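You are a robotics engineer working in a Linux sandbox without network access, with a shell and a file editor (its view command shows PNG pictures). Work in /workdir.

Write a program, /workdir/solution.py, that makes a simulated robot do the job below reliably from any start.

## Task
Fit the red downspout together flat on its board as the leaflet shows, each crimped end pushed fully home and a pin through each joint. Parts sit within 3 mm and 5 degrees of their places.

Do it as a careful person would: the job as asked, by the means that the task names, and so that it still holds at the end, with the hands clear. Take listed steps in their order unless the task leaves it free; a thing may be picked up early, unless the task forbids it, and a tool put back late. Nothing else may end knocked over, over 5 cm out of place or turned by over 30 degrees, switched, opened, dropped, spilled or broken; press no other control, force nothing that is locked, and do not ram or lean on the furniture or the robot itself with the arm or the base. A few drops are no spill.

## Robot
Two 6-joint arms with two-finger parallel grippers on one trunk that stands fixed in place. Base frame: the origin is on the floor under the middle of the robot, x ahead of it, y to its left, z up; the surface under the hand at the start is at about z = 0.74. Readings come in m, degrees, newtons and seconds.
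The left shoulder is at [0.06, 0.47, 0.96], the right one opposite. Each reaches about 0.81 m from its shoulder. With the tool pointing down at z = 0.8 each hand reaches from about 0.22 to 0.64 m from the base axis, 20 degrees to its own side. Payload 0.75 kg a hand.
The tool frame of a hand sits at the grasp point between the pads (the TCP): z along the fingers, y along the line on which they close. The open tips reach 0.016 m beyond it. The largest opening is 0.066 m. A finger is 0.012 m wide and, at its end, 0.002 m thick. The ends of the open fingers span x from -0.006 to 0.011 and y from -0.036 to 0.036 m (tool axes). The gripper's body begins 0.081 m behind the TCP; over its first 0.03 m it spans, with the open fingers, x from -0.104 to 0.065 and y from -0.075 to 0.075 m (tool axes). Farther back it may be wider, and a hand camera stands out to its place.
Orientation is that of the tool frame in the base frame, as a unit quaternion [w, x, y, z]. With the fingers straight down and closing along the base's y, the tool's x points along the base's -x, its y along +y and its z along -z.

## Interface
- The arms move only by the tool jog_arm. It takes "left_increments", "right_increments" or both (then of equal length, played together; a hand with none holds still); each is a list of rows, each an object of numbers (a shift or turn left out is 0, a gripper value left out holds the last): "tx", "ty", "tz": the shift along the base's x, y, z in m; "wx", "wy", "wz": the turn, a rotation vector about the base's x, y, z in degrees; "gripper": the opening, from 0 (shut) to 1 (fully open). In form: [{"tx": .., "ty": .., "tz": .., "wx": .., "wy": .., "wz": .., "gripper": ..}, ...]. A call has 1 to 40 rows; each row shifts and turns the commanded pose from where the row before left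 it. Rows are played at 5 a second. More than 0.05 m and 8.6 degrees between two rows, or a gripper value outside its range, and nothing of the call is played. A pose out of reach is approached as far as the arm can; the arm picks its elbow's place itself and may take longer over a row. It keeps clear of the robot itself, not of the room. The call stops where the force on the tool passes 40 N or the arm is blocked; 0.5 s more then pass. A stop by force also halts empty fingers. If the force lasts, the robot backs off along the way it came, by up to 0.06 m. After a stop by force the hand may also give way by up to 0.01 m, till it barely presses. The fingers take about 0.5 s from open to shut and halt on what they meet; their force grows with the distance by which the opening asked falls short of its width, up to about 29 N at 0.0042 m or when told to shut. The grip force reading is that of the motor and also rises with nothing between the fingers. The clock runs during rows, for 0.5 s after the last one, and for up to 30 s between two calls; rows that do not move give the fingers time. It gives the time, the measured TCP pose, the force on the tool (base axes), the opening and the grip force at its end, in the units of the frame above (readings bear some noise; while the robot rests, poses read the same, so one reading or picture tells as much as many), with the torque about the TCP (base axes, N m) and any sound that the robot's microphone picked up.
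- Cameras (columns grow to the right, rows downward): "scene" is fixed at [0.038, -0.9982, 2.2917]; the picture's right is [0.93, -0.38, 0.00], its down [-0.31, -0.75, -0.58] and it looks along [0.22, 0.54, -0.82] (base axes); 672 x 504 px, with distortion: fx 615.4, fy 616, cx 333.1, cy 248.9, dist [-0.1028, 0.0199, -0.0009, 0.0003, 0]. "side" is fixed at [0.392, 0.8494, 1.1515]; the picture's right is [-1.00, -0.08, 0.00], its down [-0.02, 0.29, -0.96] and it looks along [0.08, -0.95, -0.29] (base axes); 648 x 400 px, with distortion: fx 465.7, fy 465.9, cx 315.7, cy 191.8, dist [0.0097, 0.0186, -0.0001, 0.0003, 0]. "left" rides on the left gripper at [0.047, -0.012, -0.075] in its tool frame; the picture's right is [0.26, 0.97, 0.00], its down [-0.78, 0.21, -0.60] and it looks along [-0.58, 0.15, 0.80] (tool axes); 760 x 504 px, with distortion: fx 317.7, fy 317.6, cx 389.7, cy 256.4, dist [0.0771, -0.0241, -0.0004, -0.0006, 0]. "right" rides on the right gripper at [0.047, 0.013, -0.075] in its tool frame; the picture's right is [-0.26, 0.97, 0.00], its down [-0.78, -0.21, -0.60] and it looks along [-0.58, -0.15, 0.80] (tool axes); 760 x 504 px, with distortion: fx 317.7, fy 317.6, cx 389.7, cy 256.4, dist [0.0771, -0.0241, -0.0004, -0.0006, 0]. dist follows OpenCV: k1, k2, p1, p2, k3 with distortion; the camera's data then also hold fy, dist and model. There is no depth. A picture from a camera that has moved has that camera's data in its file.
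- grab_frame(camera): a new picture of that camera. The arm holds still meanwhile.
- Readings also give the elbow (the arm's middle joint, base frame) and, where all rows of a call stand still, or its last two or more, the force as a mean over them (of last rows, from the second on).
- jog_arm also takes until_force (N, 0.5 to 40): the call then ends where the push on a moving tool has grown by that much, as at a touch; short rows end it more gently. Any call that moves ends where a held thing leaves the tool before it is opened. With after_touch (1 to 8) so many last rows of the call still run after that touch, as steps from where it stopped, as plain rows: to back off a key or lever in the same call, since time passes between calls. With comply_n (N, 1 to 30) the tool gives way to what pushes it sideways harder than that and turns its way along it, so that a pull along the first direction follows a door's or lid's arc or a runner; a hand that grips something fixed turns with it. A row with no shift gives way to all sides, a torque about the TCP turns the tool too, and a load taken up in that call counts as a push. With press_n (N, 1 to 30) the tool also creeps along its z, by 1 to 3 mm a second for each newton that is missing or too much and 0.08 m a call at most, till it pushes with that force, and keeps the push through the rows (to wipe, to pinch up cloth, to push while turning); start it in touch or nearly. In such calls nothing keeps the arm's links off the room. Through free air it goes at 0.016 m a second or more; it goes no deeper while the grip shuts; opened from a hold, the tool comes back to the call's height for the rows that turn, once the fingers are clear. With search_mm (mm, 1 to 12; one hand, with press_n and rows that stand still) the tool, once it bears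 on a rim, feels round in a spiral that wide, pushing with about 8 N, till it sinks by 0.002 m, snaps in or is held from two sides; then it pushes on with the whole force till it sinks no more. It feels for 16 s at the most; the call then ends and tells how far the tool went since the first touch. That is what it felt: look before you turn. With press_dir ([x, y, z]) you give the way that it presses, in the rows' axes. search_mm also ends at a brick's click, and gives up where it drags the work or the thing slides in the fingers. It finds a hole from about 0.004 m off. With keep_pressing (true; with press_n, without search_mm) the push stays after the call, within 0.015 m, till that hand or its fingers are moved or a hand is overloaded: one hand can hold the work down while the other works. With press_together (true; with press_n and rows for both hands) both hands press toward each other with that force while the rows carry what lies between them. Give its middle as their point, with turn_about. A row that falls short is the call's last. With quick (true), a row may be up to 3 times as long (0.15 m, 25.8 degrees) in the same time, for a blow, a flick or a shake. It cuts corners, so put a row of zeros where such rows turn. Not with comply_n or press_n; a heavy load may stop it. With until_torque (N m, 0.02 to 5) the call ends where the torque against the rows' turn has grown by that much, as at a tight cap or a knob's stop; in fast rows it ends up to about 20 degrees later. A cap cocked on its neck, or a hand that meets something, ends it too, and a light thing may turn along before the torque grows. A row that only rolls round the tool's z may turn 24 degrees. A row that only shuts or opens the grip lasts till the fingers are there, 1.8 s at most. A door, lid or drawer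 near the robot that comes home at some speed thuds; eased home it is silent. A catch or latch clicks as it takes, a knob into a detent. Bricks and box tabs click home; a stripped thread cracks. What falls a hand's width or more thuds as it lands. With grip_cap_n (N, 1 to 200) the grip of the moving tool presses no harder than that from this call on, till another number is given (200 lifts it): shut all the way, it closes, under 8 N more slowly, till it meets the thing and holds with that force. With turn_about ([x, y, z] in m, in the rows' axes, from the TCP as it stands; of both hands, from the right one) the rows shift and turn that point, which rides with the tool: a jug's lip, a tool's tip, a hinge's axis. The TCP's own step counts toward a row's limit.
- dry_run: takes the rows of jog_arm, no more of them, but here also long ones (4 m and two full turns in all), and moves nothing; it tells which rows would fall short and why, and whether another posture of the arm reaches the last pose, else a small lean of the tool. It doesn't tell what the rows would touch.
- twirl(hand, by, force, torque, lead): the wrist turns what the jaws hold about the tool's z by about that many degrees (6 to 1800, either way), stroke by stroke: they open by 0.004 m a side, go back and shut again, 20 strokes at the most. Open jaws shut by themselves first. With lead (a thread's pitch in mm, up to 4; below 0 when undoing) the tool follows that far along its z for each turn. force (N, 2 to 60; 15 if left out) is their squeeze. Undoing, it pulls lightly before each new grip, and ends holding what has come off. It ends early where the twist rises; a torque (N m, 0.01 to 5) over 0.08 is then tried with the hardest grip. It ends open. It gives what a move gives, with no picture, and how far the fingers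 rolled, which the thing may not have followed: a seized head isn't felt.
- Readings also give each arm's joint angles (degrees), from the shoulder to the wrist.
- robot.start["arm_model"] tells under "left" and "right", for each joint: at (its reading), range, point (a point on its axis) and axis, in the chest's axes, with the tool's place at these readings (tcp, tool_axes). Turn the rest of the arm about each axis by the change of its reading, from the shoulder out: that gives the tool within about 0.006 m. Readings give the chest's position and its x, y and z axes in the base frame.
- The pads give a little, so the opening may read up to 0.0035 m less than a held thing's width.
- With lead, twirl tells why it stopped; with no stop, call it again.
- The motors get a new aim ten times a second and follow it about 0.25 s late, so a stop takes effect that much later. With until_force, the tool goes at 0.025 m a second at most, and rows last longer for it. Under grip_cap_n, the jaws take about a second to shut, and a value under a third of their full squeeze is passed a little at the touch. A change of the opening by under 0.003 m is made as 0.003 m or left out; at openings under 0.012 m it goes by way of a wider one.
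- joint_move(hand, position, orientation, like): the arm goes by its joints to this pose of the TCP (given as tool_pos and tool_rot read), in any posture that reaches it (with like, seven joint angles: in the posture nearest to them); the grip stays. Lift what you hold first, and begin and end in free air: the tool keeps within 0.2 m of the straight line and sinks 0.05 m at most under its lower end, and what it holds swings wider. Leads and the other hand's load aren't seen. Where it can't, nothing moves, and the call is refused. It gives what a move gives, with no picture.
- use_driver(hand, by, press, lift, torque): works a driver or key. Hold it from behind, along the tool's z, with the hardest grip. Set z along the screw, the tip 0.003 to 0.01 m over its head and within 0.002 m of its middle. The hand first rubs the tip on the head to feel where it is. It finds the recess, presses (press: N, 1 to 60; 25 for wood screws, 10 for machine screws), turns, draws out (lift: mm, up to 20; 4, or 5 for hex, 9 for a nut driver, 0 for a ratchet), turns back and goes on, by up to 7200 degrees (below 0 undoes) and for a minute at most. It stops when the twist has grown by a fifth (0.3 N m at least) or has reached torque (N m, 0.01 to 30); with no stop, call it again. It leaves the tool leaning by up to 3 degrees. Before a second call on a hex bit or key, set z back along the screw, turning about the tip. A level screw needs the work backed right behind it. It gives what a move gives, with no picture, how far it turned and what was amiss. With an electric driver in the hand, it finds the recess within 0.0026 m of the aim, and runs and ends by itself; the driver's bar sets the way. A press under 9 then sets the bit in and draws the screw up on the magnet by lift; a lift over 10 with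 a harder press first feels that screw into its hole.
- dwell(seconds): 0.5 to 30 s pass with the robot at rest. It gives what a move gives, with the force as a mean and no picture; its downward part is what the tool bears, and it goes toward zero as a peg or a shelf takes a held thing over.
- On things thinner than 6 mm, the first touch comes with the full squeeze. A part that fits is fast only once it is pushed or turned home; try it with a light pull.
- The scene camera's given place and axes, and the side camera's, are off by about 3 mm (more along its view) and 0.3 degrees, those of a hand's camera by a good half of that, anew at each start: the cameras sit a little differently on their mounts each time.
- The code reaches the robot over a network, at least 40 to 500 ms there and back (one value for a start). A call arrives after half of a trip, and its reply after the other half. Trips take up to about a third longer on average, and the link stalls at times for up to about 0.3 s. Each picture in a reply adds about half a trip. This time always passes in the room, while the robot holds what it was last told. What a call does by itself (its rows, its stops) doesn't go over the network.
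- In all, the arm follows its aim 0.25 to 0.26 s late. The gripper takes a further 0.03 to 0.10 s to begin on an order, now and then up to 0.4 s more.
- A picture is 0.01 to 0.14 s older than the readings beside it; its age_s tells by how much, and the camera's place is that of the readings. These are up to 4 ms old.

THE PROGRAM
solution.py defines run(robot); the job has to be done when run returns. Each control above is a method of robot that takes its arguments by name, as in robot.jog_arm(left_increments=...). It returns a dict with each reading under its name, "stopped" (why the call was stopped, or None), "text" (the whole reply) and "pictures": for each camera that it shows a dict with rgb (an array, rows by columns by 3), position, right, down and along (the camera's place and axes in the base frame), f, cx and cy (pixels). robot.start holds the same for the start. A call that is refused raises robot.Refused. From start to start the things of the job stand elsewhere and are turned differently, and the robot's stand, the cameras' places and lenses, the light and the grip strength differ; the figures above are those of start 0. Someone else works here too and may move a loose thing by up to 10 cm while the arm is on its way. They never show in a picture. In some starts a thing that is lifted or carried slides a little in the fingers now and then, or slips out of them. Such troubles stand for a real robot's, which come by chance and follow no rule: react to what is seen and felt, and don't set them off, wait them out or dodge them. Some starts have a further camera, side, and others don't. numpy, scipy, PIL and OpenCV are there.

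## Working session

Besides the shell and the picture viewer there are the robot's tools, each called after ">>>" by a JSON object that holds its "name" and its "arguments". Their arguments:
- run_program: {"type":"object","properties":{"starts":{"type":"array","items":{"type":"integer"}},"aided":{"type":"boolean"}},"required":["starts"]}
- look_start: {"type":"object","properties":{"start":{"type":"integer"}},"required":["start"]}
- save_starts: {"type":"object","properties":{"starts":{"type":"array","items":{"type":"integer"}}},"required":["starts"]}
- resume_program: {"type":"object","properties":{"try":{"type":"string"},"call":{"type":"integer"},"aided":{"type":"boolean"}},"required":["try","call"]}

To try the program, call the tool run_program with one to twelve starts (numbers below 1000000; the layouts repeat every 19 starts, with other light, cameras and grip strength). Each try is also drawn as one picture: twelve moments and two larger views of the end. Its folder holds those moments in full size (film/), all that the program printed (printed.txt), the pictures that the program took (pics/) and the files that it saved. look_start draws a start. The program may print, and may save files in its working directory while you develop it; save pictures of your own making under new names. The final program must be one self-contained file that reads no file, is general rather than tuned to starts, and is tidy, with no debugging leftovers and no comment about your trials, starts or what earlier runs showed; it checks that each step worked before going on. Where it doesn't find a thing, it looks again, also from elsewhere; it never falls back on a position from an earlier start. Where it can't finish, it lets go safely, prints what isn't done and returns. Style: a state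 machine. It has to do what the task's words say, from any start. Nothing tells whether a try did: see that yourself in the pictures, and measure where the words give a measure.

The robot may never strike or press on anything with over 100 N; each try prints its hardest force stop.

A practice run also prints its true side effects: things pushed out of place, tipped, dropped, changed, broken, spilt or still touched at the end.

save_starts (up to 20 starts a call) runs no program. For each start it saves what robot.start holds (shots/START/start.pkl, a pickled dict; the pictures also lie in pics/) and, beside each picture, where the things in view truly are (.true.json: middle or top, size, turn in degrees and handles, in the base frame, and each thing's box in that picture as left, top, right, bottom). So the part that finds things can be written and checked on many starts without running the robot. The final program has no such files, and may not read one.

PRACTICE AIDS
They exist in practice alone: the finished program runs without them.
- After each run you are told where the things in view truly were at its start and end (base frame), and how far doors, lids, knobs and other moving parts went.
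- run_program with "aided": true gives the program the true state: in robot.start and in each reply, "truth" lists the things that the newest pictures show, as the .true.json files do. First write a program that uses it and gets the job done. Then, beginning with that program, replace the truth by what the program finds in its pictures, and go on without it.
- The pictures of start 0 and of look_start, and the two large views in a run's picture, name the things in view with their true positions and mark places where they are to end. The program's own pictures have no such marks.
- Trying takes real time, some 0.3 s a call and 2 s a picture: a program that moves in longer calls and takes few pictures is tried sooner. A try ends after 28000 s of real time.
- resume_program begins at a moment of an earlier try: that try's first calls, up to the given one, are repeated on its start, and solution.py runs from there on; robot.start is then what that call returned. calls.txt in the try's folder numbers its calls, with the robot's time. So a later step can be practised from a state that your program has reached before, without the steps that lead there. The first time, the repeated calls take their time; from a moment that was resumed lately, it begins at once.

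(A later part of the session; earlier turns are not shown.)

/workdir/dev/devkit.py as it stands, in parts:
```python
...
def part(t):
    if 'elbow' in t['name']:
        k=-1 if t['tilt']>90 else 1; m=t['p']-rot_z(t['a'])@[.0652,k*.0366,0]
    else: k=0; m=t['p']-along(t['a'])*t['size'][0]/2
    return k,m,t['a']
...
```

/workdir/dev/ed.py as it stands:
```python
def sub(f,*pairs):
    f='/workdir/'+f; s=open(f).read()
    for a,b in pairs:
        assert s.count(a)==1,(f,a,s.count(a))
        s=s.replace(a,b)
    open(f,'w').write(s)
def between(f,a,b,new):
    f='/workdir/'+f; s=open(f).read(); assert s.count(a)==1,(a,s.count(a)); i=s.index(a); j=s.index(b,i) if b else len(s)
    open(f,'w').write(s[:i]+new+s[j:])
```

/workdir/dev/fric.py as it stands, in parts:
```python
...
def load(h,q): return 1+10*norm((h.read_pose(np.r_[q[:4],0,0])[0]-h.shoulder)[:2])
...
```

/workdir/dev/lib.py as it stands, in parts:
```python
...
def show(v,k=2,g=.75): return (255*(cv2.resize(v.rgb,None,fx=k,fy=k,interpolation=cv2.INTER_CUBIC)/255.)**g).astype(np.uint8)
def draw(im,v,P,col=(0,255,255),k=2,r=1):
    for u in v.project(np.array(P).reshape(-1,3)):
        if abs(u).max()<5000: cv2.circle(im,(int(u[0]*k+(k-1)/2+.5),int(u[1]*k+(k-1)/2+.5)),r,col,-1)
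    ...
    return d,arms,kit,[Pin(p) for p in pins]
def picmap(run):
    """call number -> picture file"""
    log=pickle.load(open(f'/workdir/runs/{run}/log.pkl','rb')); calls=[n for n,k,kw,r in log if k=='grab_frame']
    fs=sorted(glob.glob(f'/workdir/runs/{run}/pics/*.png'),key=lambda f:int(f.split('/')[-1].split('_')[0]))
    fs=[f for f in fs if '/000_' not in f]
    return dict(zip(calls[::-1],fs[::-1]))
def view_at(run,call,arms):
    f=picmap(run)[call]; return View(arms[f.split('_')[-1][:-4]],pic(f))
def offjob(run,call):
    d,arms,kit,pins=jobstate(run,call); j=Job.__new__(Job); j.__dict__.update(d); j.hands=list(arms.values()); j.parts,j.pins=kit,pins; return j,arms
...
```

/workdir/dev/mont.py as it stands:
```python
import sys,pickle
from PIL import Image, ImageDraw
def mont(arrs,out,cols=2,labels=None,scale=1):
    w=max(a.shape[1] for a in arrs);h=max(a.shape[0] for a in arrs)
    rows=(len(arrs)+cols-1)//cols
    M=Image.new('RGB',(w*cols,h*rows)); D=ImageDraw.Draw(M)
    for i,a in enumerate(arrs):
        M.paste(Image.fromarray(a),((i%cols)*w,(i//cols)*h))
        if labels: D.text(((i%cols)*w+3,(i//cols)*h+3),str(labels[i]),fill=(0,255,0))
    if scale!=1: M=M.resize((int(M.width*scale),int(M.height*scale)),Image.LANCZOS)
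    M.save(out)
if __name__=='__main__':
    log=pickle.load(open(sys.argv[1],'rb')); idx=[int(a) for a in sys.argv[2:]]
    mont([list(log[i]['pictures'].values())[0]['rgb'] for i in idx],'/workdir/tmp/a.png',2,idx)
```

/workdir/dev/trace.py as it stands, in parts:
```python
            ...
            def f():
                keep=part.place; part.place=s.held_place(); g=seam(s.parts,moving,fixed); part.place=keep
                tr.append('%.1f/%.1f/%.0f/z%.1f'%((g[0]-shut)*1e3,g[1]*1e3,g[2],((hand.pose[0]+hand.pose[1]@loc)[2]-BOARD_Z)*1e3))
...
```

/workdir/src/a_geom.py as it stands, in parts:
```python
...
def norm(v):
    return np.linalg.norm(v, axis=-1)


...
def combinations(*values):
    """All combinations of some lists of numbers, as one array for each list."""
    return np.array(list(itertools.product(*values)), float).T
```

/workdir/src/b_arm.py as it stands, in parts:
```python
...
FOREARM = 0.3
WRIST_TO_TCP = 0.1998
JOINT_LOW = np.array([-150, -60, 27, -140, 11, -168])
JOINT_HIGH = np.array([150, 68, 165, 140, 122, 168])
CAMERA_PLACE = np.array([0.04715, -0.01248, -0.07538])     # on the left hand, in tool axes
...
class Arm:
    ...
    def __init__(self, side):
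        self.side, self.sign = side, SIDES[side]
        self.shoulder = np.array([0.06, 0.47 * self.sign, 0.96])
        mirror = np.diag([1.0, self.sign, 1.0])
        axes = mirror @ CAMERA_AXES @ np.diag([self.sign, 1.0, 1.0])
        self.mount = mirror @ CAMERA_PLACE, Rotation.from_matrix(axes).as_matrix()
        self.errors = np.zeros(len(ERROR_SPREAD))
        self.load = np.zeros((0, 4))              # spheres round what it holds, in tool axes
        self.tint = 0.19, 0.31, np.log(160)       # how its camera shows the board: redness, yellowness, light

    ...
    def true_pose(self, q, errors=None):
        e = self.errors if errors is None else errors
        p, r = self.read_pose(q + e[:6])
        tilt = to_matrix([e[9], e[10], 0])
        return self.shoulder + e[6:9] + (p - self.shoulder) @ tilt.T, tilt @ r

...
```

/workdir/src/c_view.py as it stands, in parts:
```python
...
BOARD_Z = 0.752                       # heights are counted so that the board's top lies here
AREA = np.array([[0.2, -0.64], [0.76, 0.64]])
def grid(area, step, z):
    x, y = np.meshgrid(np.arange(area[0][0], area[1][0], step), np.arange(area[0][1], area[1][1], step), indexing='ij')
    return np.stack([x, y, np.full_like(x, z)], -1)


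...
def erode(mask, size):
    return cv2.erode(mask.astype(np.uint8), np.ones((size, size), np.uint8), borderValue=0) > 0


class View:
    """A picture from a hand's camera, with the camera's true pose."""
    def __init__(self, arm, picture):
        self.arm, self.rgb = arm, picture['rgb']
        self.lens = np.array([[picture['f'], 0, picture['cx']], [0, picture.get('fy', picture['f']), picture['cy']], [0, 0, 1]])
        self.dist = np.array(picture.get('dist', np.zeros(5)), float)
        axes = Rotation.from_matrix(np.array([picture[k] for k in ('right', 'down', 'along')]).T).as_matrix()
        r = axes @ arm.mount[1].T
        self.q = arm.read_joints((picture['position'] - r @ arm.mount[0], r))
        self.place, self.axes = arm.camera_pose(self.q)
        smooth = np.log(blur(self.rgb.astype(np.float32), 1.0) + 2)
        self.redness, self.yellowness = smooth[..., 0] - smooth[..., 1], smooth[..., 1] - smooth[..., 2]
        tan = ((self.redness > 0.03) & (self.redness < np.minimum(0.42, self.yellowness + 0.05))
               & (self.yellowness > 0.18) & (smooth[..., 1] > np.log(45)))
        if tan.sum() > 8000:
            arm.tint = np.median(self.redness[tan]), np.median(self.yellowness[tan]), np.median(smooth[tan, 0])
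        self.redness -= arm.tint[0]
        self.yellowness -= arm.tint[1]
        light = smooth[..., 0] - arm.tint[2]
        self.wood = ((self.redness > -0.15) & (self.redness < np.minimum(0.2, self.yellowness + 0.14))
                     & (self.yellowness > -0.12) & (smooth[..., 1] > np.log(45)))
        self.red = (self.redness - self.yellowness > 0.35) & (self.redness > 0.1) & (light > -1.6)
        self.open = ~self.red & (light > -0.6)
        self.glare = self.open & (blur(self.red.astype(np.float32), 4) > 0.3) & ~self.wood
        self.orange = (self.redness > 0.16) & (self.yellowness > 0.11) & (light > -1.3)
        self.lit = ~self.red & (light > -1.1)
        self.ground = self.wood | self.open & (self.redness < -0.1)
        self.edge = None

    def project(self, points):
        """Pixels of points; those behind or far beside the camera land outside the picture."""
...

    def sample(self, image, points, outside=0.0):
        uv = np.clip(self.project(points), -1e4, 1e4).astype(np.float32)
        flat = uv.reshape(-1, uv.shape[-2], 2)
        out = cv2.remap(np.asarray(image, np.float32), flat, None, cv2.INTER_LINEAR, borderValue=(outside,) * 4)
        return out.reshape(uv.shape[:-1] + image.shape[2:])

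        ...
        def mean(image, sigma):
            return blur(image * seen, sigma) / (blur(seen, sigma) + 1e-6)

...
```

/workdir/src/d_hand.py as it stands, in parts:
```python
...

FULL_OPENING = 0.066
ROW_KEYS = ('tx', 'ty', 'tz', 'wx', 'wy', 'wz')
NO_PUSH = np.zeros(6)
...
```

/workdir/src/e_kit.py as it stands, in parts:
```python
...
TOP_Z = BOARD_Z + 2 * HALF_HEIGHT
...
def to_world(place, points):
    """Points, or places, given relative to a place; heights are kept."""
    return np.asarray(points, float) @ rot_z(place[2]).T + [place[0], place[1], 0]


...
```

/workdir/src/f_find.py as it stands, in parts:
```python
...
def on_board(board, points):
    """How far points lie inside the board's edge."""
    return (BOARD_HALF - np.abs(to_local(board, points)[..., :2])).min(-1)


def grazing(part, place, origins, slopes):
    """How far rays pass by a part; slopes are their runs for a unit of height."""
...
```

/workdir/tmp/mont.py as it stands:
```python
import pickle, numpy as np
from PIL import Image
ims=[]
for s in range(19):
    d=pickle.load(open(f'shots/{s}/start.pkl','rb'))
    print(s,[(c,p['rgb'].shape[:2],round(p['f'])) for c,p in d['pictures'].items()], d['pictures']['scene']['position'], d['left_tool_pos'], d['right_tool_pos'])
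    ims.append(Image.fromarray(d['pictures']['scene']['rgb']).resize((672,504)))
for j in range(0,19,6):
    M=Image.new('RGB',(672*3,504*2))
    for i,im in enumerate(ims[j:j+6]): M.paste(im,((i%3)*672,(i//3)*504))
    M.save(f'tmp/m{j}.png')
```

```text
truly, at the end (base frame, m): red elbow middle [0.463, 0.161, 0.792], turned -89.0 degrees; short red pipe middle [0.542, 0.115, 0.792], turned -14.0 degrees; red elbow middle [0.617, 0.059, 0.792], turned -14.0 degrees; long red pipe middle [0.645, -0.079, 0.792], turned -89.0 degrees; red elbow middle [0.61, -0.216, 0.792], turned -90.0 degrees; medium red pipe middle [0.513, -0.268, 0.792], turned -165.0 degrees; sheet pin middle [0.645, -0.166, 0.838], turned 127.0 degrees; sheet pin middle [0.51, 0.123, 0.838], turned 46.0 degrees; sheet pin middle [0.565, -0.255, 0.838], turned 137.0 degrees; sheet pin middle [0.643, 0.005, 0.838], turned 40.0 degrees; sheet pin middle [0.577, 0.106, 0.838], turned 31.0 degrees
8  -0.036 320.   ]
     seen 400 p[ 1.9 -1.7 -0. ] moved[-0.9 -0.1  0. ]
     held 405 [0. 2. 0.] [ 0.7 -0.1  0. ] 0.041
     seen 413 p[ 1.6 -0.7 -2. ] moved[0.4 0.1 3.9]
413 [1535s] PIN S left lean35 tw0 [  0.521  -0.035 324.   ]
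     seen 418 p[ 2.3  1.  -2. ] moved[0.7 1.7 0. ]
     held 421 [ 1.9  0.  -0.1] [-0.3 -0.5  0. ] 0.0117
       sink 435 True tip [22.6 -0.  26.3] aim [-1.3  0.5] [-2.5 -0.1  3.9] [-1.7 -0.6 -5. ] [ -1.2  -0.8 -13.2] [  1.   -1.4 -13.5]
     standing [[1]]
439 [1641s] MEASURE 
     seen 447 C[ 4.   1.7 -3.2] moved[-0.1  0.2  0.2] M[-0.6  0.5  0.1] moved[-0.  0.  0.]
     seam M C [2.  0.8 2.3] gap 2.9
447 [1661s] PUSH M right lean0 tw0 tilt0 w57/66 lift0.0 cost0.1 [  0.58   -0.245 195.129]->[  0.582  -0.244 192.805]
     seen 449 M[ 0.6  1.1 -0.4] moved[ 1.2  0.5 -0.6]
     held 453 [-0.3  0.   0. ] [ 0.  -0.2 -0. ] 0.0562
       slide 2.9/1.5/2/z0.0 -0.8/2.8/0/z0.5
457 [1692s] MEASURE 
     seen 463 C[ 3.2  0.4 -1.8] moved[-0.1 -0.1 -0. ] M[-0.   0.6  0.3] moved[ 0. -0. -0.]
     seam M C [ 1.   0.5 -1. ] gap 2.5
463 [1705s] PUSH M right lean0 tw0 tilt0 w57/66 lift0.0 cost0.1 [  0.583  -0.246 193.29 ]->[  0.584  -0.245 194.258]
     seen 465 M[ 0.5  0.8 -0.2] moved[ 0.6  0.2 -0.5]
     held 469 [-0.9  0.  -0.2] [-0.2  0.1 -0. ] 0.0562
       slide 2.5/1.0/-2/z0.0 -1.8/0.8/-0/z0.5
473 [1736s] MEASURE 
     seen 479 C[ 2.2  1.8 -2. ] moved[-0.1  0.1  0. ] M[-0.3  0.6 -0.1] moved[-0. -0. -0.]
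     seam M C [-0.4  0.2 -1.1] gap 0.8
479 [1748s] CARRY p right lean12 tw0 tilt0 w42/57 lift0.028 cost1.5 [  0.553  -0.129 231.   ]->[  0.543  -0.136 340.   ]
     seen 482 p[-0.1  0.9  1. ] moved[ 0.7 -0.5  0. ]
     held 487 [0.  1.1 0. ] [ 0.2 -0.1  0. ] 0.041
     seen 495 p[ 1.5 -1.2 -0. ] moved[ 1.2  1.5 -0.9]
495 [1784s] PIN M right lean35 tw0 [  0.545  -0.135 339.   ]
     seen 499 p[ 2.3 -0.5 -0. ] moved[0.8 0.7 0. ]
     held 502 [ 2.2  0.  -0. ] [ 0.2 -0.2 -0. ] 0.0117
       sink 514 False tip [22.8  0.  26.3] aim [-0.1  0.2] [-0.1 -0.8  5. ] [1.1 0.9 0.3] [2.7 1.1 0.3] [2.4 1.1 0.3] [1.5 1.3 0.3] [2.7 1.3 0.4]
       sink 523 True tip [22.8  0.  26.3] aim [2.9 1.4] [0.2 0.  5.2] [ 0.5 -0.3 -3.4] [ 0.9  0.9 -9.6] [  2.6   0.1 -13.9]
     standing [[1]]
527 [1896s] INSPECT 
     seen 533
     standing [[1, 1], [1, 1]]
     seen 539
     standing [[1, 1], [1, 1], [1, 1]]
539 [1924s] LEAVE 
Done: all five joints are pushed home and pinned.
TRUE seams [ 0.5 -0.7  0. ] [0.1 0.4 0. ] [-0.1  0.7  0. ] [ 0.8  0.3 -1. ] [-0.8 -1.1  0. ]

start 118: the program ran to its end; ended at 1186 s after 530 calls; force stops 0; side effects: none; picture: runs/030_start118/film.png
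truly, at the start (base frame, m): red elbow middle [0.319, 0.348, 0.792], turned -147.0 degrees; short red pipe middle [0.522, 0.139, 0.792], turned -46.0 degrees; red elbow middle [0.534, 0.343, 0.792], turned -15.0 degrees; long red pipe middle [0.585, -0.039, 0.792], turned -90.0 degrees; red elbow middle [0.549, -0.36, 0.792], turned -90.0 degrees; medium red pipe middle [0.375, -0.263, 0.792], turned -69.0 degrees; sheet pin middle [0.441, -0.159, 0.758], turned 129.0 degrees; sheet pin middle [0.422, 0.006, 0.758], turned -167.0 degrees; sheet pin middle [0.523, -0.095, 0.758], turned -52.0 degrees; sheet pin middle [0.44, 0.06, 0.758], turned -65.0 degrees; sheet pin middle [0.349, -0.152, 0.758], turned -39.0 degrees; downspout kit board middle [0.45, 0.0, 0.755], turned -90.0 degrees
truly, at the end (base frame, m): red elbow middle [0.409, 0.206, 0.792], turned -90.0 degrees; short red pipe middle [0.487, 0.159, 0.792], turned -15.0 degrees; red elbow middle [0.562, 0.102, 0.792], turned -15.0 degrees; long red pipe middle [0.588, -0.037, 0.792], turned -90.0 degrees; red elbow middle [0.552, -0.173, 0.792], turned -90.0 degrees; medium red pipe middle [0.454, -0.225, 0.792], turned -165.0 degrees; sheet pin middle [0.588, -0.123, 0.838], turned 59.0 degrees; sheet pin middle [0.522, 0.149, 0.838], turned 85.0 degrees; sheet pin middle [0.506, -0.211, 0.838], turned 82.0 degrees; sheet pin middle [0.588, 0.047, 0.838], turned 34.0 degrees; sheet pin middle [0.454, 0.168, 0.838], turned 86.0 degrees
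 S right lean35 tw0 [ 0.389 -0.121  0.   ]
     seen 431 p[ 1.3 -0.5  0.2] moved[-0.8 -0.2  0. ]
     held 435 [ 0.5  0.  -0. ] [ 0.1 -0.3 -0. ] 0.0115
       sink 443 True tip [25.8  0.  28.4] aim [-0.9  0. ] [ 0.1 -0.7  4.8] [ 1.4 -0.9 -1.8] [  1.   -1.4 -12. ] [  0.4   1.2 -14.4]
     standing [[1]]
447 [1672s] MEASURE 
     seen 455 C[-0.3  0.6 -1. ] moved[-0.2 -0.1  0.1] M[-1.1 -0.7  0.2] moved[ 0.2 -0.1  0. ]
     seam M C [1.3 0.2 0.2] gap 1.8
455 [1694s] PUSH M right lean0 tw0 tilt0 w57/66 lift0.0 cost0.1 [  0.518  -0.208 193.998]->[  0.519  -0.208 193.828]
     seen 457 M[-0.6 -0.8  0.1] moved[ 0.5 -0.1 -0.1]
     held 461 [-1.   0.   1.7] [-0.2  0.1 -0. ] 0.0558
       slide 1.8/-1.3/0/z0.0 -0.9/-1.7/0/z2.0
465 [1722s] MEASURE 
     seen 471 C[-1.4  1.1 -0. ] moved[-0.1  0.   0.1] M[-1.4  0.1 -0.7] moved[-0.   0.  -0.1]
     seam M C [ 1.2  0.5 -1.7] gap 0.2
471 [1735s] CARRY p right lean-12 tw-28 tilt-0 w13/28 lift0.028 cost3.7 [  0.53   -0.101 216.   ]->[  0.486  -0.1   320.   ]
     seen 474 p[1.6 0.7 1.2] moved[   3.4   -0.7 -177. ]
474 [1741s] CARRY p right lean25 tw0 tilt-10 w13/28 lift0.028 cost1.6 [ 0.527 -0.102 39.   ]->[ 0.487 -0.05  20.   ]
     seen 476 p[   4.4   -0.3 -178.8] moved[   2.8   -1.  -180. ]
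476 [1748s] CARRY p right lean-12 tw0 tilt-20 w13/28 lift0.028 cost3.3 [  0.529  -0.101 219.   ]->[  0.486  -0.075 320.   ]
     seen 478 p[ 2.  -0.2  1.2] moved[   2.4   -0.2 -180. ]
478 [1754s] CARRY p right lean25 tw0 tilt-10 w13/28 lift0.028 cost1.7 [ 0.527 -0.103 39.   ]->[ 0.487 -0.05  20.   ]
     seen 480 p[2.  0.3 1.2] moved[0.1 0.4 0. ]
     held 484 [1.5 0.  0. ] [-0.  -0.5  0.1] 0.0112
     seen 492 p[   4.5    0.4 -179.8] moved[   2.4    0.2 -179.2]
492 [1803s] CARRY p right lean-12 tw0 tilt-10 w13/28 lift0.028 cost3.1 [  0.489  -0.049 201.   ]->[  0.487  -0.05  340.   ]
     seen 494 p[2.3 0.4 0.2] moved[   2.2    0.  -180. ]
494 [1808s] PIN M right lean35 tw0 [ 0.487 -0.049 21.   ]
     seen 497 p[ 1.3 -0.1  0.2] moved[-1.  -0.5  0. ]
     held 501 [ 1.1 -0.  -0.1] [ 0.1 -0.6 -0. ] 0.0115
       sink 514 True tip [25.  0. 28.] aim [1.1 0.3] [0.1 0.1 5.4] [ 1.1  0.2 -1.4] [-1.   0.5 -9.8] [  1.8   1.4 -15. ] [  3.6   0.9 -14.4]
     standing [[1]]
518 [1883s] INSPECT 
     seen 523
     standing [[1, 1], [1, 1]]
     seen 528
     standing [[1, 1], [1, 1], [1, 1]]
528 [1913s] LEAVE 
Done: all five joints are pushed home and pinned.
TRUE seams [ 1.1 -0.3  0. ] [1. 1. 0.] [-0.4  1.   0. ] [-0.2  0.6  0. ] [ 0.2 -1.4  0. ]
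```

```bash
cd /workdir && for r in runs/030_*; do echo == $r $(grep -c PUSH $r/printed.txt) pushes; grep -B2 TROUBLE $r/printed.txt | cut -c1-170; done; sed -n '/PUSH/,+4p' runs/030_start113/printed.txt | cut -c1-260 | grep -v "seen\|held\|MEAS"; grep seam runs/030_start113/printed.txt
```

```text
== runs/030_start109 10 pushes
102 [535s] PUSH A left lean12 tw0 tilt0 w57/66 lift0.0 cost4.7 [  0.556   0.191 -13.697]->[  0.554   0.153 344.759]
     seen 104 A[100.6   0.6  -5.9] moved[0. 0. 0.]
  !! TROUBLE 104 the second elbow is not where it was
== runs/030_start110 3 pushes
     held 71 [ 1.3 -0.  -0. ] [ 0.  -0.1 -0. ] 0.0118
     seen 79 p[2.4 1.  0.4] moved[0. 0. 0.]
  !! TROUBLE 79 a pin is not where it was
--
162 [708s] PUSH A left lean35 tw0 tilt0 w57/66 lift0.0 cost5.2 [  0.562   0.088 -16.217]->[  0.562   0.049 344.779]
     seen 165 A[ 0.8 -0.9 -0.6] moved[-0.4  0.2 -0.4]
  !! TROUBLE 165 a part is not where it was
--
219 [908s] PUSH A left lean35 tw0 tilt0 w57/66 lift0.0 cost5.2 [  0.562   0.088 343.776]->[  0.562   0.05  344.666]
     seen 222 A[ 0.8 -0.8 -0.6] moved[-0.4  0.4 -0.4]
  !! TROUBLE 222 a part is not where it was
--
302 [1204s] CARRY S right lean0 tw0 tilt0 w57/66 lift0.028 cost0.1 [  0.442  -0.166 353.949]->[  0.426  -0.144 320.   ]
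     seen 304 S[46.4 23.7  2. ] moved[0. 0. 0.]
  !! TROUBLE 304 the short pipe is not where it was
== runs/030_start111 5 pushes
== runs/030_start112 8 pushes
418 [1649s] PIN A left lean35 tw0 [ 0.33   0.109 45.   ]
     seen 421 p[  -5.2  -75.3 -179.9] moved[0. 0. 0.]
  !! TROUBLE 421 a pin is not where it was
== runs/030_start113 8 pushes
       slide 35.4/1.1/0/z0.0 30.7/-0.3/0/z3.8 32.8/0.2/-0/z0.6 30.3/0.3/0/z2.4 30.9/-1.1/-0/z-0.3 23.6/3.6/0/z0.5 15.6/1.6/-0/z0.4 6.2/0.6/0/z-0.2 -1.2/-0.9/-0/z0.3
240 [1054s] MEASURE 
  !! TROUBLE 246 the short pipe is not where it was
--
       slide 43.0/8.8/1/z0.0 31.2/1.6/0/z2.9 31.4/-2.3/-0/z0.9 32.3/-0.5/-0/z1.2 31.2/0.7/-0/z1.3 22.2/2.7/1/z-0.1 16.6/0.2/0/z0.3 7.1/0.6/-0/z2.3 -0.8/-0.2/-0/z1.4
336 [1331s] MEASURE 
  !! TROUBLE 342 the short pipe is not where it was
--
       slide 38.8/5.0/1/z0.0 30.4/-0.8/0/z3.1 28.2/1.1/0/z2.6 33.4/-1.7/-0/z-0.2 31.2/-0.1/0/z2.0 23.6/2.5/0/z-0.2 14.9/0.9/0/z1.8 5.6/0.4/-0/z-0.3 -1.0/-0.6/-0/z-0.2
433 [1638s] MEASURE 
  !! TROUBLE 439 the short pipe is not where it was
--
     seen 576 L[ 0.1  1.6 -0.4] moved[-0.1 -0.1  0.2] C[-0.1  1.2 -1. ] moved[ 0.  0. -0.]
     seam C L [ 0.9  0.6 -2.6] gap 0.7
  !! TROUBLE 576 no way was found to go on
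== runs/030_start114 9 pushes
     seen 633
     standing [[1, 1], [0, 0]]
  !! TROUBLE 633 a pin has come out
== runs/030_start115 11 pushes
== runs/030_start116 2 pushes
177 [771s] CARRY S left lean25 tw0 tilt0 w57/66 lift0.028 cost0.9 [ 0.441 -0.005 -0.028]->[  0.464   0.277 -17.463]
     seen 180 S[ 1.1 -0.4 -0.7] moved[-0.  -0.1  0.1]
  !! TROUBLE 180 a part is not where it was
--
227 [938s] CARRY S left lean25 tw0 tilt0 w57/66 lift0.028 cost0.9 [ 0.441 -0.005  0.223]->[  0.464   0.275 -16.644]
     seen 229 S[ 0.8 -0.5 -0.6] moved[-0.4 -0.3 -0.1]
  !! TROUBLE 229 a part is not where it was
--
276 [1099s] CARRY S left lean25 tw0 tilt0 w57/66 lift0.028 cost0.9 [ 0.441 -0.005  0.168]->[  0.464   0.275 -16.676]
     seen 278 S[ 1.1 -0.4 -0.7] moved[ 0.  -0.1 -0.1]
  !! TROUBLE 278 a part is not where it was
--
325 [1246s] CARRY S left lean25 tw0 tilt0 w57/66 lift0.028 cost0.9 [ 0.441 -0.005  0.146]->[  0.464   0.276 -16.946]
     seen 327 S[ 0.8 -0.2 -0.7] moved[-0.3 -0.  -0.1]
  !! TROUBLE 327 a part is not where it was
== runs/030_start117 7 pushes
== runs/030_start118 6 pushes
99 [532s] PUSH A left lean25 tw0 tilt0 w57/66 lift0.0 cost5.0 [  0.513   0.086 -15.682]->[  0.51    0.047 344.096]
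       slide 38.4/-0.5/1/z0.0 30.7/1.7/0/z1.7 30.5/-0.6/-0/z0.4 23.2/-1.8/0/z1.0 17.7/-1.4/-1/z1.5 4.6/0.9/0/z1.0 -0.4/1.0/-0/z0.5
121 [612s] PUSH A left lean25 tw0 tilt0 w57/66 lift0.0 cost5.0 [  0.51    0.044 -15.233]->[  0.513   0.041 342.976]
       slide 6.2/1.4/-2/z0.0 2.1/3.7/-0/z1.5 -0.5/1.3/-0/z1.3
178 [829s] PUSH S left lean12 tw0 tilt0 w57/66 lift0.0 cost0.4 [  0.406   0.07  -17.323]->[  0.445   0.059 -16.357]
       slide 39.7/3.8/2/z0.0 30.9/2.1/0/z4.1 30.1/0.6/-0/z3.0 32.0/1.1/-0/z-0.5 30.7/0.3/0/z-0.1 23.8/-2.2/-0/z1.3 15.0/0.7/0/z0.2 6.4/1.0/0/z0.2 -0.6/-1.3/-0/z1.9
224 [997s] PUSH B left lean12 tw0 tilt0 w57/66 lift0.0 cost2.0 [  0.346   0.17  -91.769]->[  0.38    0.162 -91.666]
       slide 35.4/1.1/0/z0.0 30.7/-0.3/0/z3.8 32.8/0.2/-0/z0.6 30.3/0.3/0/z2.4 30.9/-1.1/-0/z-0.3 23.6/3.6/0/z0.5 15.6/1.6/-0/z0.4 6.2/0.6/0/z-0.2 -1.2/-0.9/-0/z0.3
318 [1269s] PUSH B left lean12 tw0 tilt0 w57/66 lift0.0 cost2.0 [  0.379   0.176 -95.146]->[  0.421   0.169 265.087]
       slide 43.0/8.8/1/z0.0 31.2/1.6/0/z2.9 31.4/-2.3/-0/z0.9 32.3/-0.5/-0/z1.2 31.2/0.7/-0/z1.3 22.2/2.7/1/z-0.1 16.6/0.2/0/z0.3 7.1/0.6/-0/z2.3 -0.8/-0.2/-0/z1.4
415 [1560s] PUSH B left lean12 tw0 tilt0 w57/66 lift0.0 cost2.0 [   0.434    0.194 -101.835]->[  0.469   0.18  258.93 ]
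       slide 38.8/5.0/1/z0.0 30.4/-0.8/0/z3.1 28.2/1.1/0/z2.6 33.4/-1.7/-0/z-0.2 31.2/-0.1/0/z2.0 23.6/2.5/0/z-0.2 14.9/0.9/0/z1.8 5.6/0.4/-0/z-0.3 -1.0/-0.6/-0/z-0.2
511 [1853s] PUSH B left lean12 tw0 tilt0 w57/66 lift0.0 cost2.1 [   0.486    0.208 -108.488]->[  0.519   0.186 252.213]
       slide 40.4/1.7/1/z0.0 31.7/1.2/0/z4.8 30.1/0.8/0/z2.3 32.1/0.8/0/z0.0 29.6/0.3/0/z-0.1 23.9/-1.7/-0/z1.2 14.4/-1.2/-0/z0.1 7.5/-1.2/0/z0.5 -1.9/-1.3/-0/z0.0
553 [1982s] PUSH C right lean0 tw0 tilt0 w57/66 lift0.0 cost1.8 [  0.574  -0.272 245.297]->[  0.59   -0.238 246.69 ]
       slide 37.2/-0.2/-1/z0.0 32.1/0.2/0/z6.4 31.0/1.5/-0/z0.5 32.2/-0.3/0/z0.4 29.3/1.2/0/z-0.2 23.0/-3.3/-0/z0.2 16.3/0.1/-0/z0.7 5.3/0.8/0/z0.5 -0.3/1.4/0/z3.2 -2.3/3.3/-0/z0.4
     seam A L [38.5 -2.6 -0.2] gap 38.5
     seam A L [ 5.3  0.8 -1.8] gap 5.3
     seam A L [-0.9 -0.   0.8] gap 0.2
     seam S A [39.7  1.8  1. ] gap 39.7
     seam S A [0.6 0.9 0.3] gap 0.4
     seam B S [35.4  2.4  0.1] gap 35.4
     seam B S [-2.2  0.8  0.3] gap nan
     seam B S [27.3 11.  -1.7] gap 27.3
     seam B S [43.   8.   0.2] gap 43.0
     seam B S [-1.5  1.3  0.1] gap nan
     seam B S [30.1 17.9 -5.5] gap 30.1
     seam B S [38.8  4.2  0.8] gap 38.8
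     seam B S [-2.1  0.4  0.4] gap nan
     seam B S [30.2 18.9 -5.6] gap 30.2
     seam B S [40.4  1.8  0.7] gap 40.4
     seam B S [-1.1  0.1 -1.2] gap 0.0
     seam C L [37.2 -0.6 -1.4] gap 37.2
     seam C L [ 0.9  0.6 -2.6] gap 0.7
TRUE seams [ 1.8 -0.9 -3. ] [ 0.2  0.5 -1. ] [-0.2  0.9  0. ] [ 1.1 -0.  -2. ] [ 37.2 122.  -18. ]
```

```bash
cd /workdir && cat > dev/odds.py <<'EOF'
exec(open('/workdir/dev/lib.py').read())
ims=[]
for a in sys.argv[1:]:
    run,job,call=a.split(':'); run=glob.glob(f'/workdir/runs/{run}')[0].split('/')[-1]; j,arms=offjob(run,int(job)); view=view_at(run,int(call),arms); board,parts=j.board,j.parts
    points = grid(AREA, 0.008, BOARD_Z).reshape(-1, 3)
    points = points[(on_board(board, points) > 0) & (norm(points - view.place) < 2 * (view.place[2] - BOARD_Z))]
    points = points[view.sample(erode(view.red, 5), points[None])[0] > 0.99]
    slopes = (points - view.place) / (BOARD_Z - view.place[2])
    stray = np.min([grazing(part, part.place, points, slopes) for part in parts], 0) > 0.01
    tops = [to_world(part.place, part.points([-0.012, 0, 0.012], TOP_Z - 0.004, inset=0.01))[None] for part in parts]
    wood = erode(view.wood & ~view.orange, 5)
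    print(a,stray.sum(),[round(float(view.sample(wood, top).mean()),2) for top in tops],np.round(view.arm.tint,2))
    im=show(view,1); ims.append(im); m=im.copy(); m[view.wood]=(0,160,0); m[view.red]=(255,0,0); draw(m,view,points[stray],(0,0,255),1,2); draw(m,view,np.concatenate([t[0] for t in tops]),(255,255,0),1,1); ims.append(m)
mont(ims,'/workdir/tmp/a.png',2,None,1)
EOF
python dev/odds.py 030_start110:162:165 030_start116:177:180
```

```text
030_start110:162:165 0 [0.0, 0.0, 0.07, 0.26, 0.0, 0.0] [0.22 0.29 5.33]
030_start116:177:180 13 [0.0, 0.0, 0.0, 0.0, 0.0, 0.0] [0.21 0.25 5.25]
```

View /workdir/tmp/a.png

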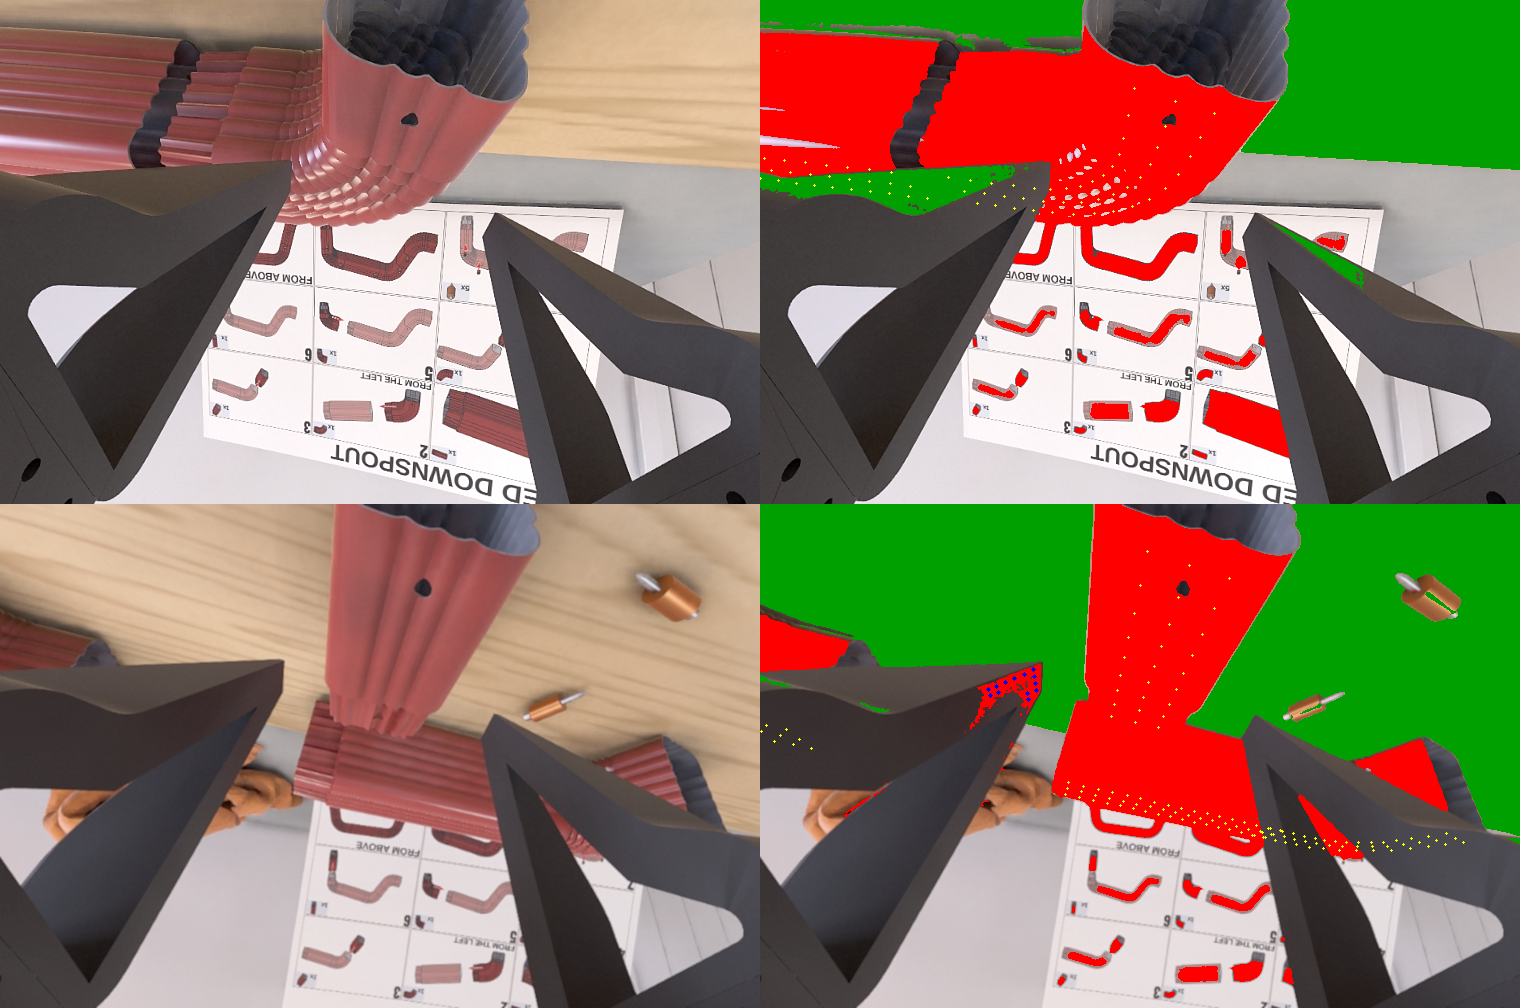

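```bash
cd /workdir && cat > /tmp/f.py <<'EOF'
exec(open('/workdir/dev/lib.py').read())
ims=[]
for run,job,call in (('030_start110',162,165),('030_start116',177,180),('030_start118',494,497),('030_start118',494,507),('030_start117',479,482),('030_start117',439,447)):
    j,arms=offjob(run,job); pm=picmap(run); call=min(pm,key=lambda c:abs(c-call)); v=view_at(run,call,arms)
    log={n:r for n,k,kw,r in pickle.load(open(f'/workdir/runs/{run}/log.pkl','rb'))}; w=log[call-1][v.arm.side+'_width']; print(call,v.arm.side,w)
    im=show(v,1,.5); p,r=v.arm.true_pose(v.q)
    for side in (-1,1):
        depth,across,outer=combinations(np.linspace(0,1,6),[-1,1],[0,1])
        P=np.c_[0.0025*(1-depth)+across*(0.0095+0.02*depth), side*(w/2-0.0005+outer*(0.004+0.026*depth)), 0.017-0.076*depth]
        uv=v.project(p+P@r.T); cv2.polylines(im,[cv2.convexHull(uv.astype(np.int32))],True,(0,255,255),1)
    ims.append(im)
mont(ims,'/workdir/tmp/a.png',2,None,1)
EOF
python /tmp/f.py
```

```text
165 left 0.066
180 left 0.0661
497 right 0.0282
505 right 0.0115
482 right 0.0569
447 right 0.0659
```

View /workdir/tmp/a.png

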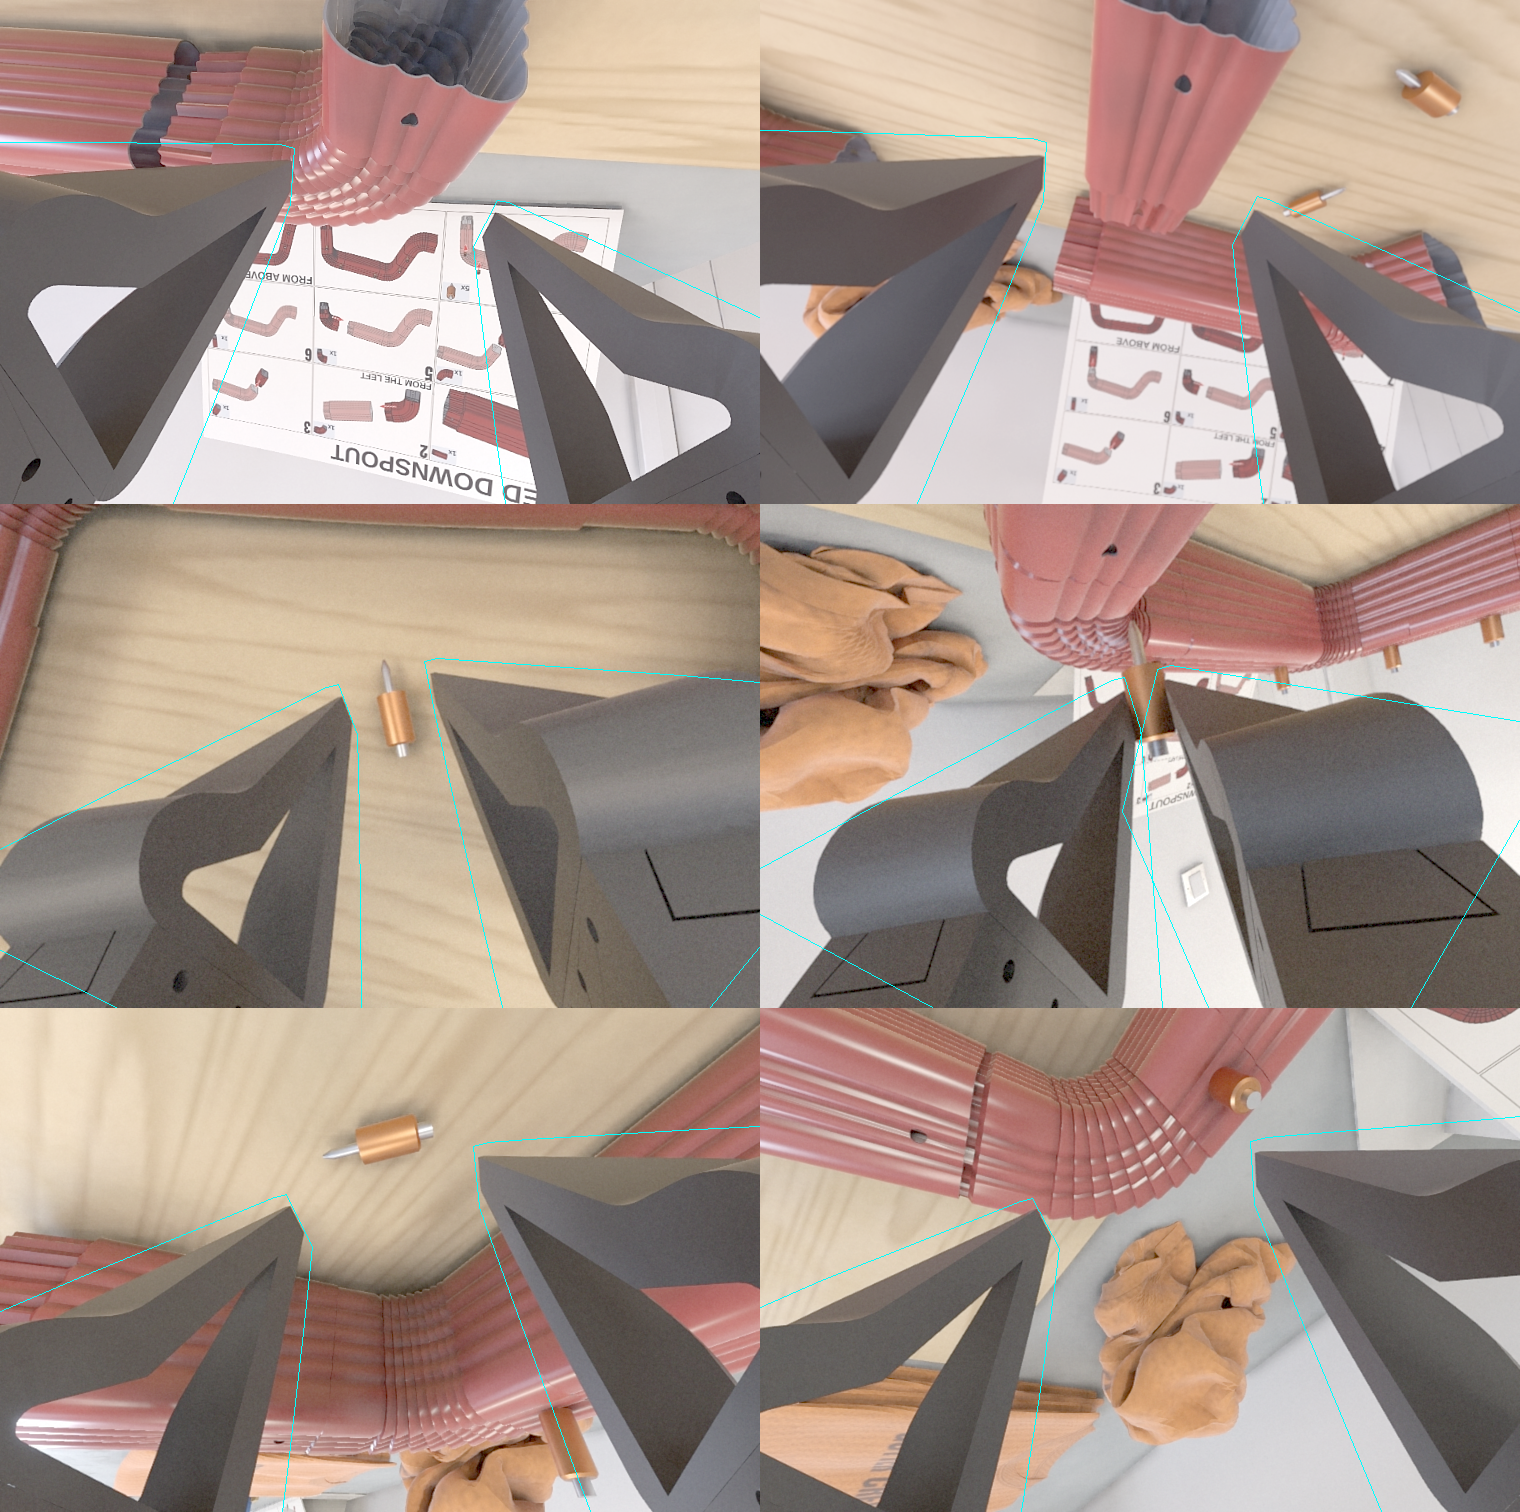

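```bash
cd /workdir && cat > /tmp/e.py <<'EOF'
import sys; sys.path.insert(0,'/workdir/dev')
from ed import *
sub('src/c_view.py',
('''        light = smooth[..., 0] - arm.tint[2]
        self.wood = ((self.redness > -0.15) & (self.redness < np.minimum(0.2, self.yellowness + 0.14))
                     & (self.yellowness > -0.12) & (smooth[..., 1] > np.log(45)))
''','''        light = smooth[..., 0] - arm.tint[2]
        self.orange = (self.redness > 0.16) & (self.yellowness > 0.11) & (light > -1.3)
        light[self.fingers()] = -np.inf         # they mirror the colours round them
        self.wood = ((self.redness > -0.15) & (self.redness < np.minimum(0.2, self.yellowness + 0.14))
                     & (self.yellowness > -0.12) & (smooth[..., 1] > np.log(45)) & (light > -np.inf))
'''),
('''        self.orange = (self.redness > 0.16) & (self.yellowness > 0.11) & (light > -1.3)
        self.lit''','''        self.lit'''),
('''    def sample(self,''','''    def fingers(self):
        """The pixels that the hand's own fingers may cover."""
        mask, (p, r) = np.zeros(self.rgb.shape[:2], np.uint8), self.arm.true_pose(self.q)
        depth, across, outer = combinations(np.linspace(0, 1, 6), [-1, 1], [0, 1])
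        finger = np.c_[0.0025 + across * (0.008 + 0.017 * depth), self.arm.width / 2 - 0.0005 + outer * (0.004 + 0.026 * depth),
                       0.017 - 0.076 * depth]
        for side in (-1, 1):
            cv2.fillConvexPoly(mask, cv2.convexHull(self.project(p + finger * [1, side, 1] @ r.T).astype(np.int32)), 1)
        return mask > 0

    def sample(self,'''))
sub('src/b_arm.py',("        self.load = np.zeros((0, 4)) ","        self.width = FULL_OPENING\n        self.load = np.zeros((0, 4)) "),("WRIST_TO_TCP = 0.1998\n","WRIST_TO_TCP = 0.1998\nFULL_OPENING = 0.066\n"))
sub('src/d_hand.py',("FULL_OPENING = 0.066\n",""))
sub('dev/lib.py',('''    f=picmap(run)[call]; return View(''','''    f=picmap(run)[call]; sd=f.split('_')[-1][:-4]
    arms[sd].width=[r[sd+'_width'] for n,k,kw,r in getlog(run) if n<call and sd+'_width' in r][-1]
    return View('''),
('''def picmap(run):''','''import functools
@functools.cache
def getlog(run): return pickle.load(open(f'/workdir/runs/{run}/log.pkl','rb'))
@functools.cache
def picmap(run):'''),
('''    log=pickle.load(open(f'/workdir/runs/{run}/log.pkl','rb')); calls=''','''    log=getlog(run); calls='''))
EOF
python /tmp/e.py; python dev/odds.py 030_start110:162:165 030_start116:177:180; cat dev/fric.py; cat dev/jq.py
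```

```text
030_start110:162:165 0 [0.0, 0.0, 0.0, 0.0, 0.0, 0.0] [0.22 0.29 5.33]
030_start116:177:180 0 [0.0, 0.0, 0.0, 0.0, 0.0, 0.0] [0.21 0.25 5.25]
exec(open('/workdir/dev/lib.py').read())
import json
def moves(run,side):
    log=pickle.load(open(f'/workdir/runs/{run}/log.pkl','rb'))
    class R: start=None
    first=[r for n,k,kw,r in log if k=='jog_arm'][0]
    out=[]; cmd=None
    for n,k,kw,r in log:
        if k!='jog_arm' or side+'_increments' not in kw:
            if k=='jog_arm' and cmd is None: R.start=r; h=Hand(side,R); cmd=h.command; q0=h.q
            continue
        if cmd is None:
            st=pickle.load(open(f'/workdir/runs/{run}/start.pkl','rb')) if 0 else None
            R.start=r; h=Hand(side,R); cmd='late'
        rows=kw[side+'_increments']; h.note(r); out.append((n,rows,h.q.copy(),h.width,r))
    return h,out
def chain(run,side):
    h,out=moves(run,side)
    # commands relative to the first move's end, assumed at aim(q)
    res=[]; cmd=h.aim(out[0][2],NO_PUSH); last=out[0][2]
    for n,rows,q,w,r in out[1:]:
        cs=[cmd]
        for row in rows:
            d=np.array([row.get(k,0) for k in ROW_KEYS]); cmd=(cmd[0]+d[:3],to_matrix(d[3:])@cmd[1]); cs.append(cmd)
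        qs=h.read_joints(tuple(map(np.array,zip(*cs))))
        if 'tx' in rows[-1] and len(rows)!=40: res.append(dict(n=n,qs=qs,q=q,last=last,w=w,F=r[side+'_force']))
        last=q
    return h,res
def load(h,q): return 1+10*norm((h.read_pose(np.r_[q[:4],0,0])[0]-h.shoulder)[:2])
def jac(h,q):
    p,r=h.read_pose(q); J=[]
    for e in np.eye(6)*.01:
        p2,r2=h.read_pose(q+e); J.append(np.r_[p2-p,to_turn(r.T@r2)]/.01)
    return np.array(J).T
if __name__=='__main__':
  for run in sys.argv[1:]:
    for side in SIDES:
        h,res=chain(run,side); A=[];b=[];who=[]
        for m in res:
            if m['w']<.06 or not np.isfinite(m['qs']).all() or h.read_pose(m['q'])[0][2]<.84: continue
            d=np.sign(m['qs'][-2]-m['qs'][-1]); big=(np.abs(m['q']-m['last'])>1.5)&(np.abs(m['qs'][-2]-m['qs'][-1])>.7*np.array([.23,.09*load(h,m['q']),.5,.13,.1,.33]))
            Ji=np.linalg.inv(jac(h,m['q'])); ld=load(h,m['q'])
            for j in np.flatnonzero(big):
                a=np.zeros(24); a[j]=d[j]*(ld if j==1 else 1); a[6+j]=1; a[12+j]=ld-6 if j in(1,2) else 0; a[18:]=Ji[j]; A.append(a); b.append(m['qs'][-2][j]-m['q'][j]); who.append(j)
        A,b,who=map(np.array,(A,b,who))
        if len(b)<60: continue
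        x=np.linalg.solve(A.T@A+np.diag([1e-6]*6+[.01]*12+[10]*3+[.001]*3),A.T@b); e=b-A@x
        print(run[-3:],side[0],len(b),'f',x[:6].round(3),'c',x[6:12].round(2),'ld',x[13:15].round(2),'res',np.array([e[who==j].std() for j in range(6)]).round(2))
exec(open('/workdir/dev/fric.py').read().split("if __name__")[0])
run,side,a,b=sys.argv[1],sys.argv[2],int(sys.argv[3]),int(sys.argv[4])
h,res=chain(run,side)
for m in res:
    if a<=m['n']<=b: print(m['n'],len(m['qs'])-1,(h.read_pose(m['q'])[0]*1e3).round(1),'q',m['q'].round(1),'moved',(m['q']-m['last']).round(2),'lag',(m['qs'][-2]-m['q']).round(2),'relax',(m['qs'][-1]-m['q']).round(2),m['w'])
```

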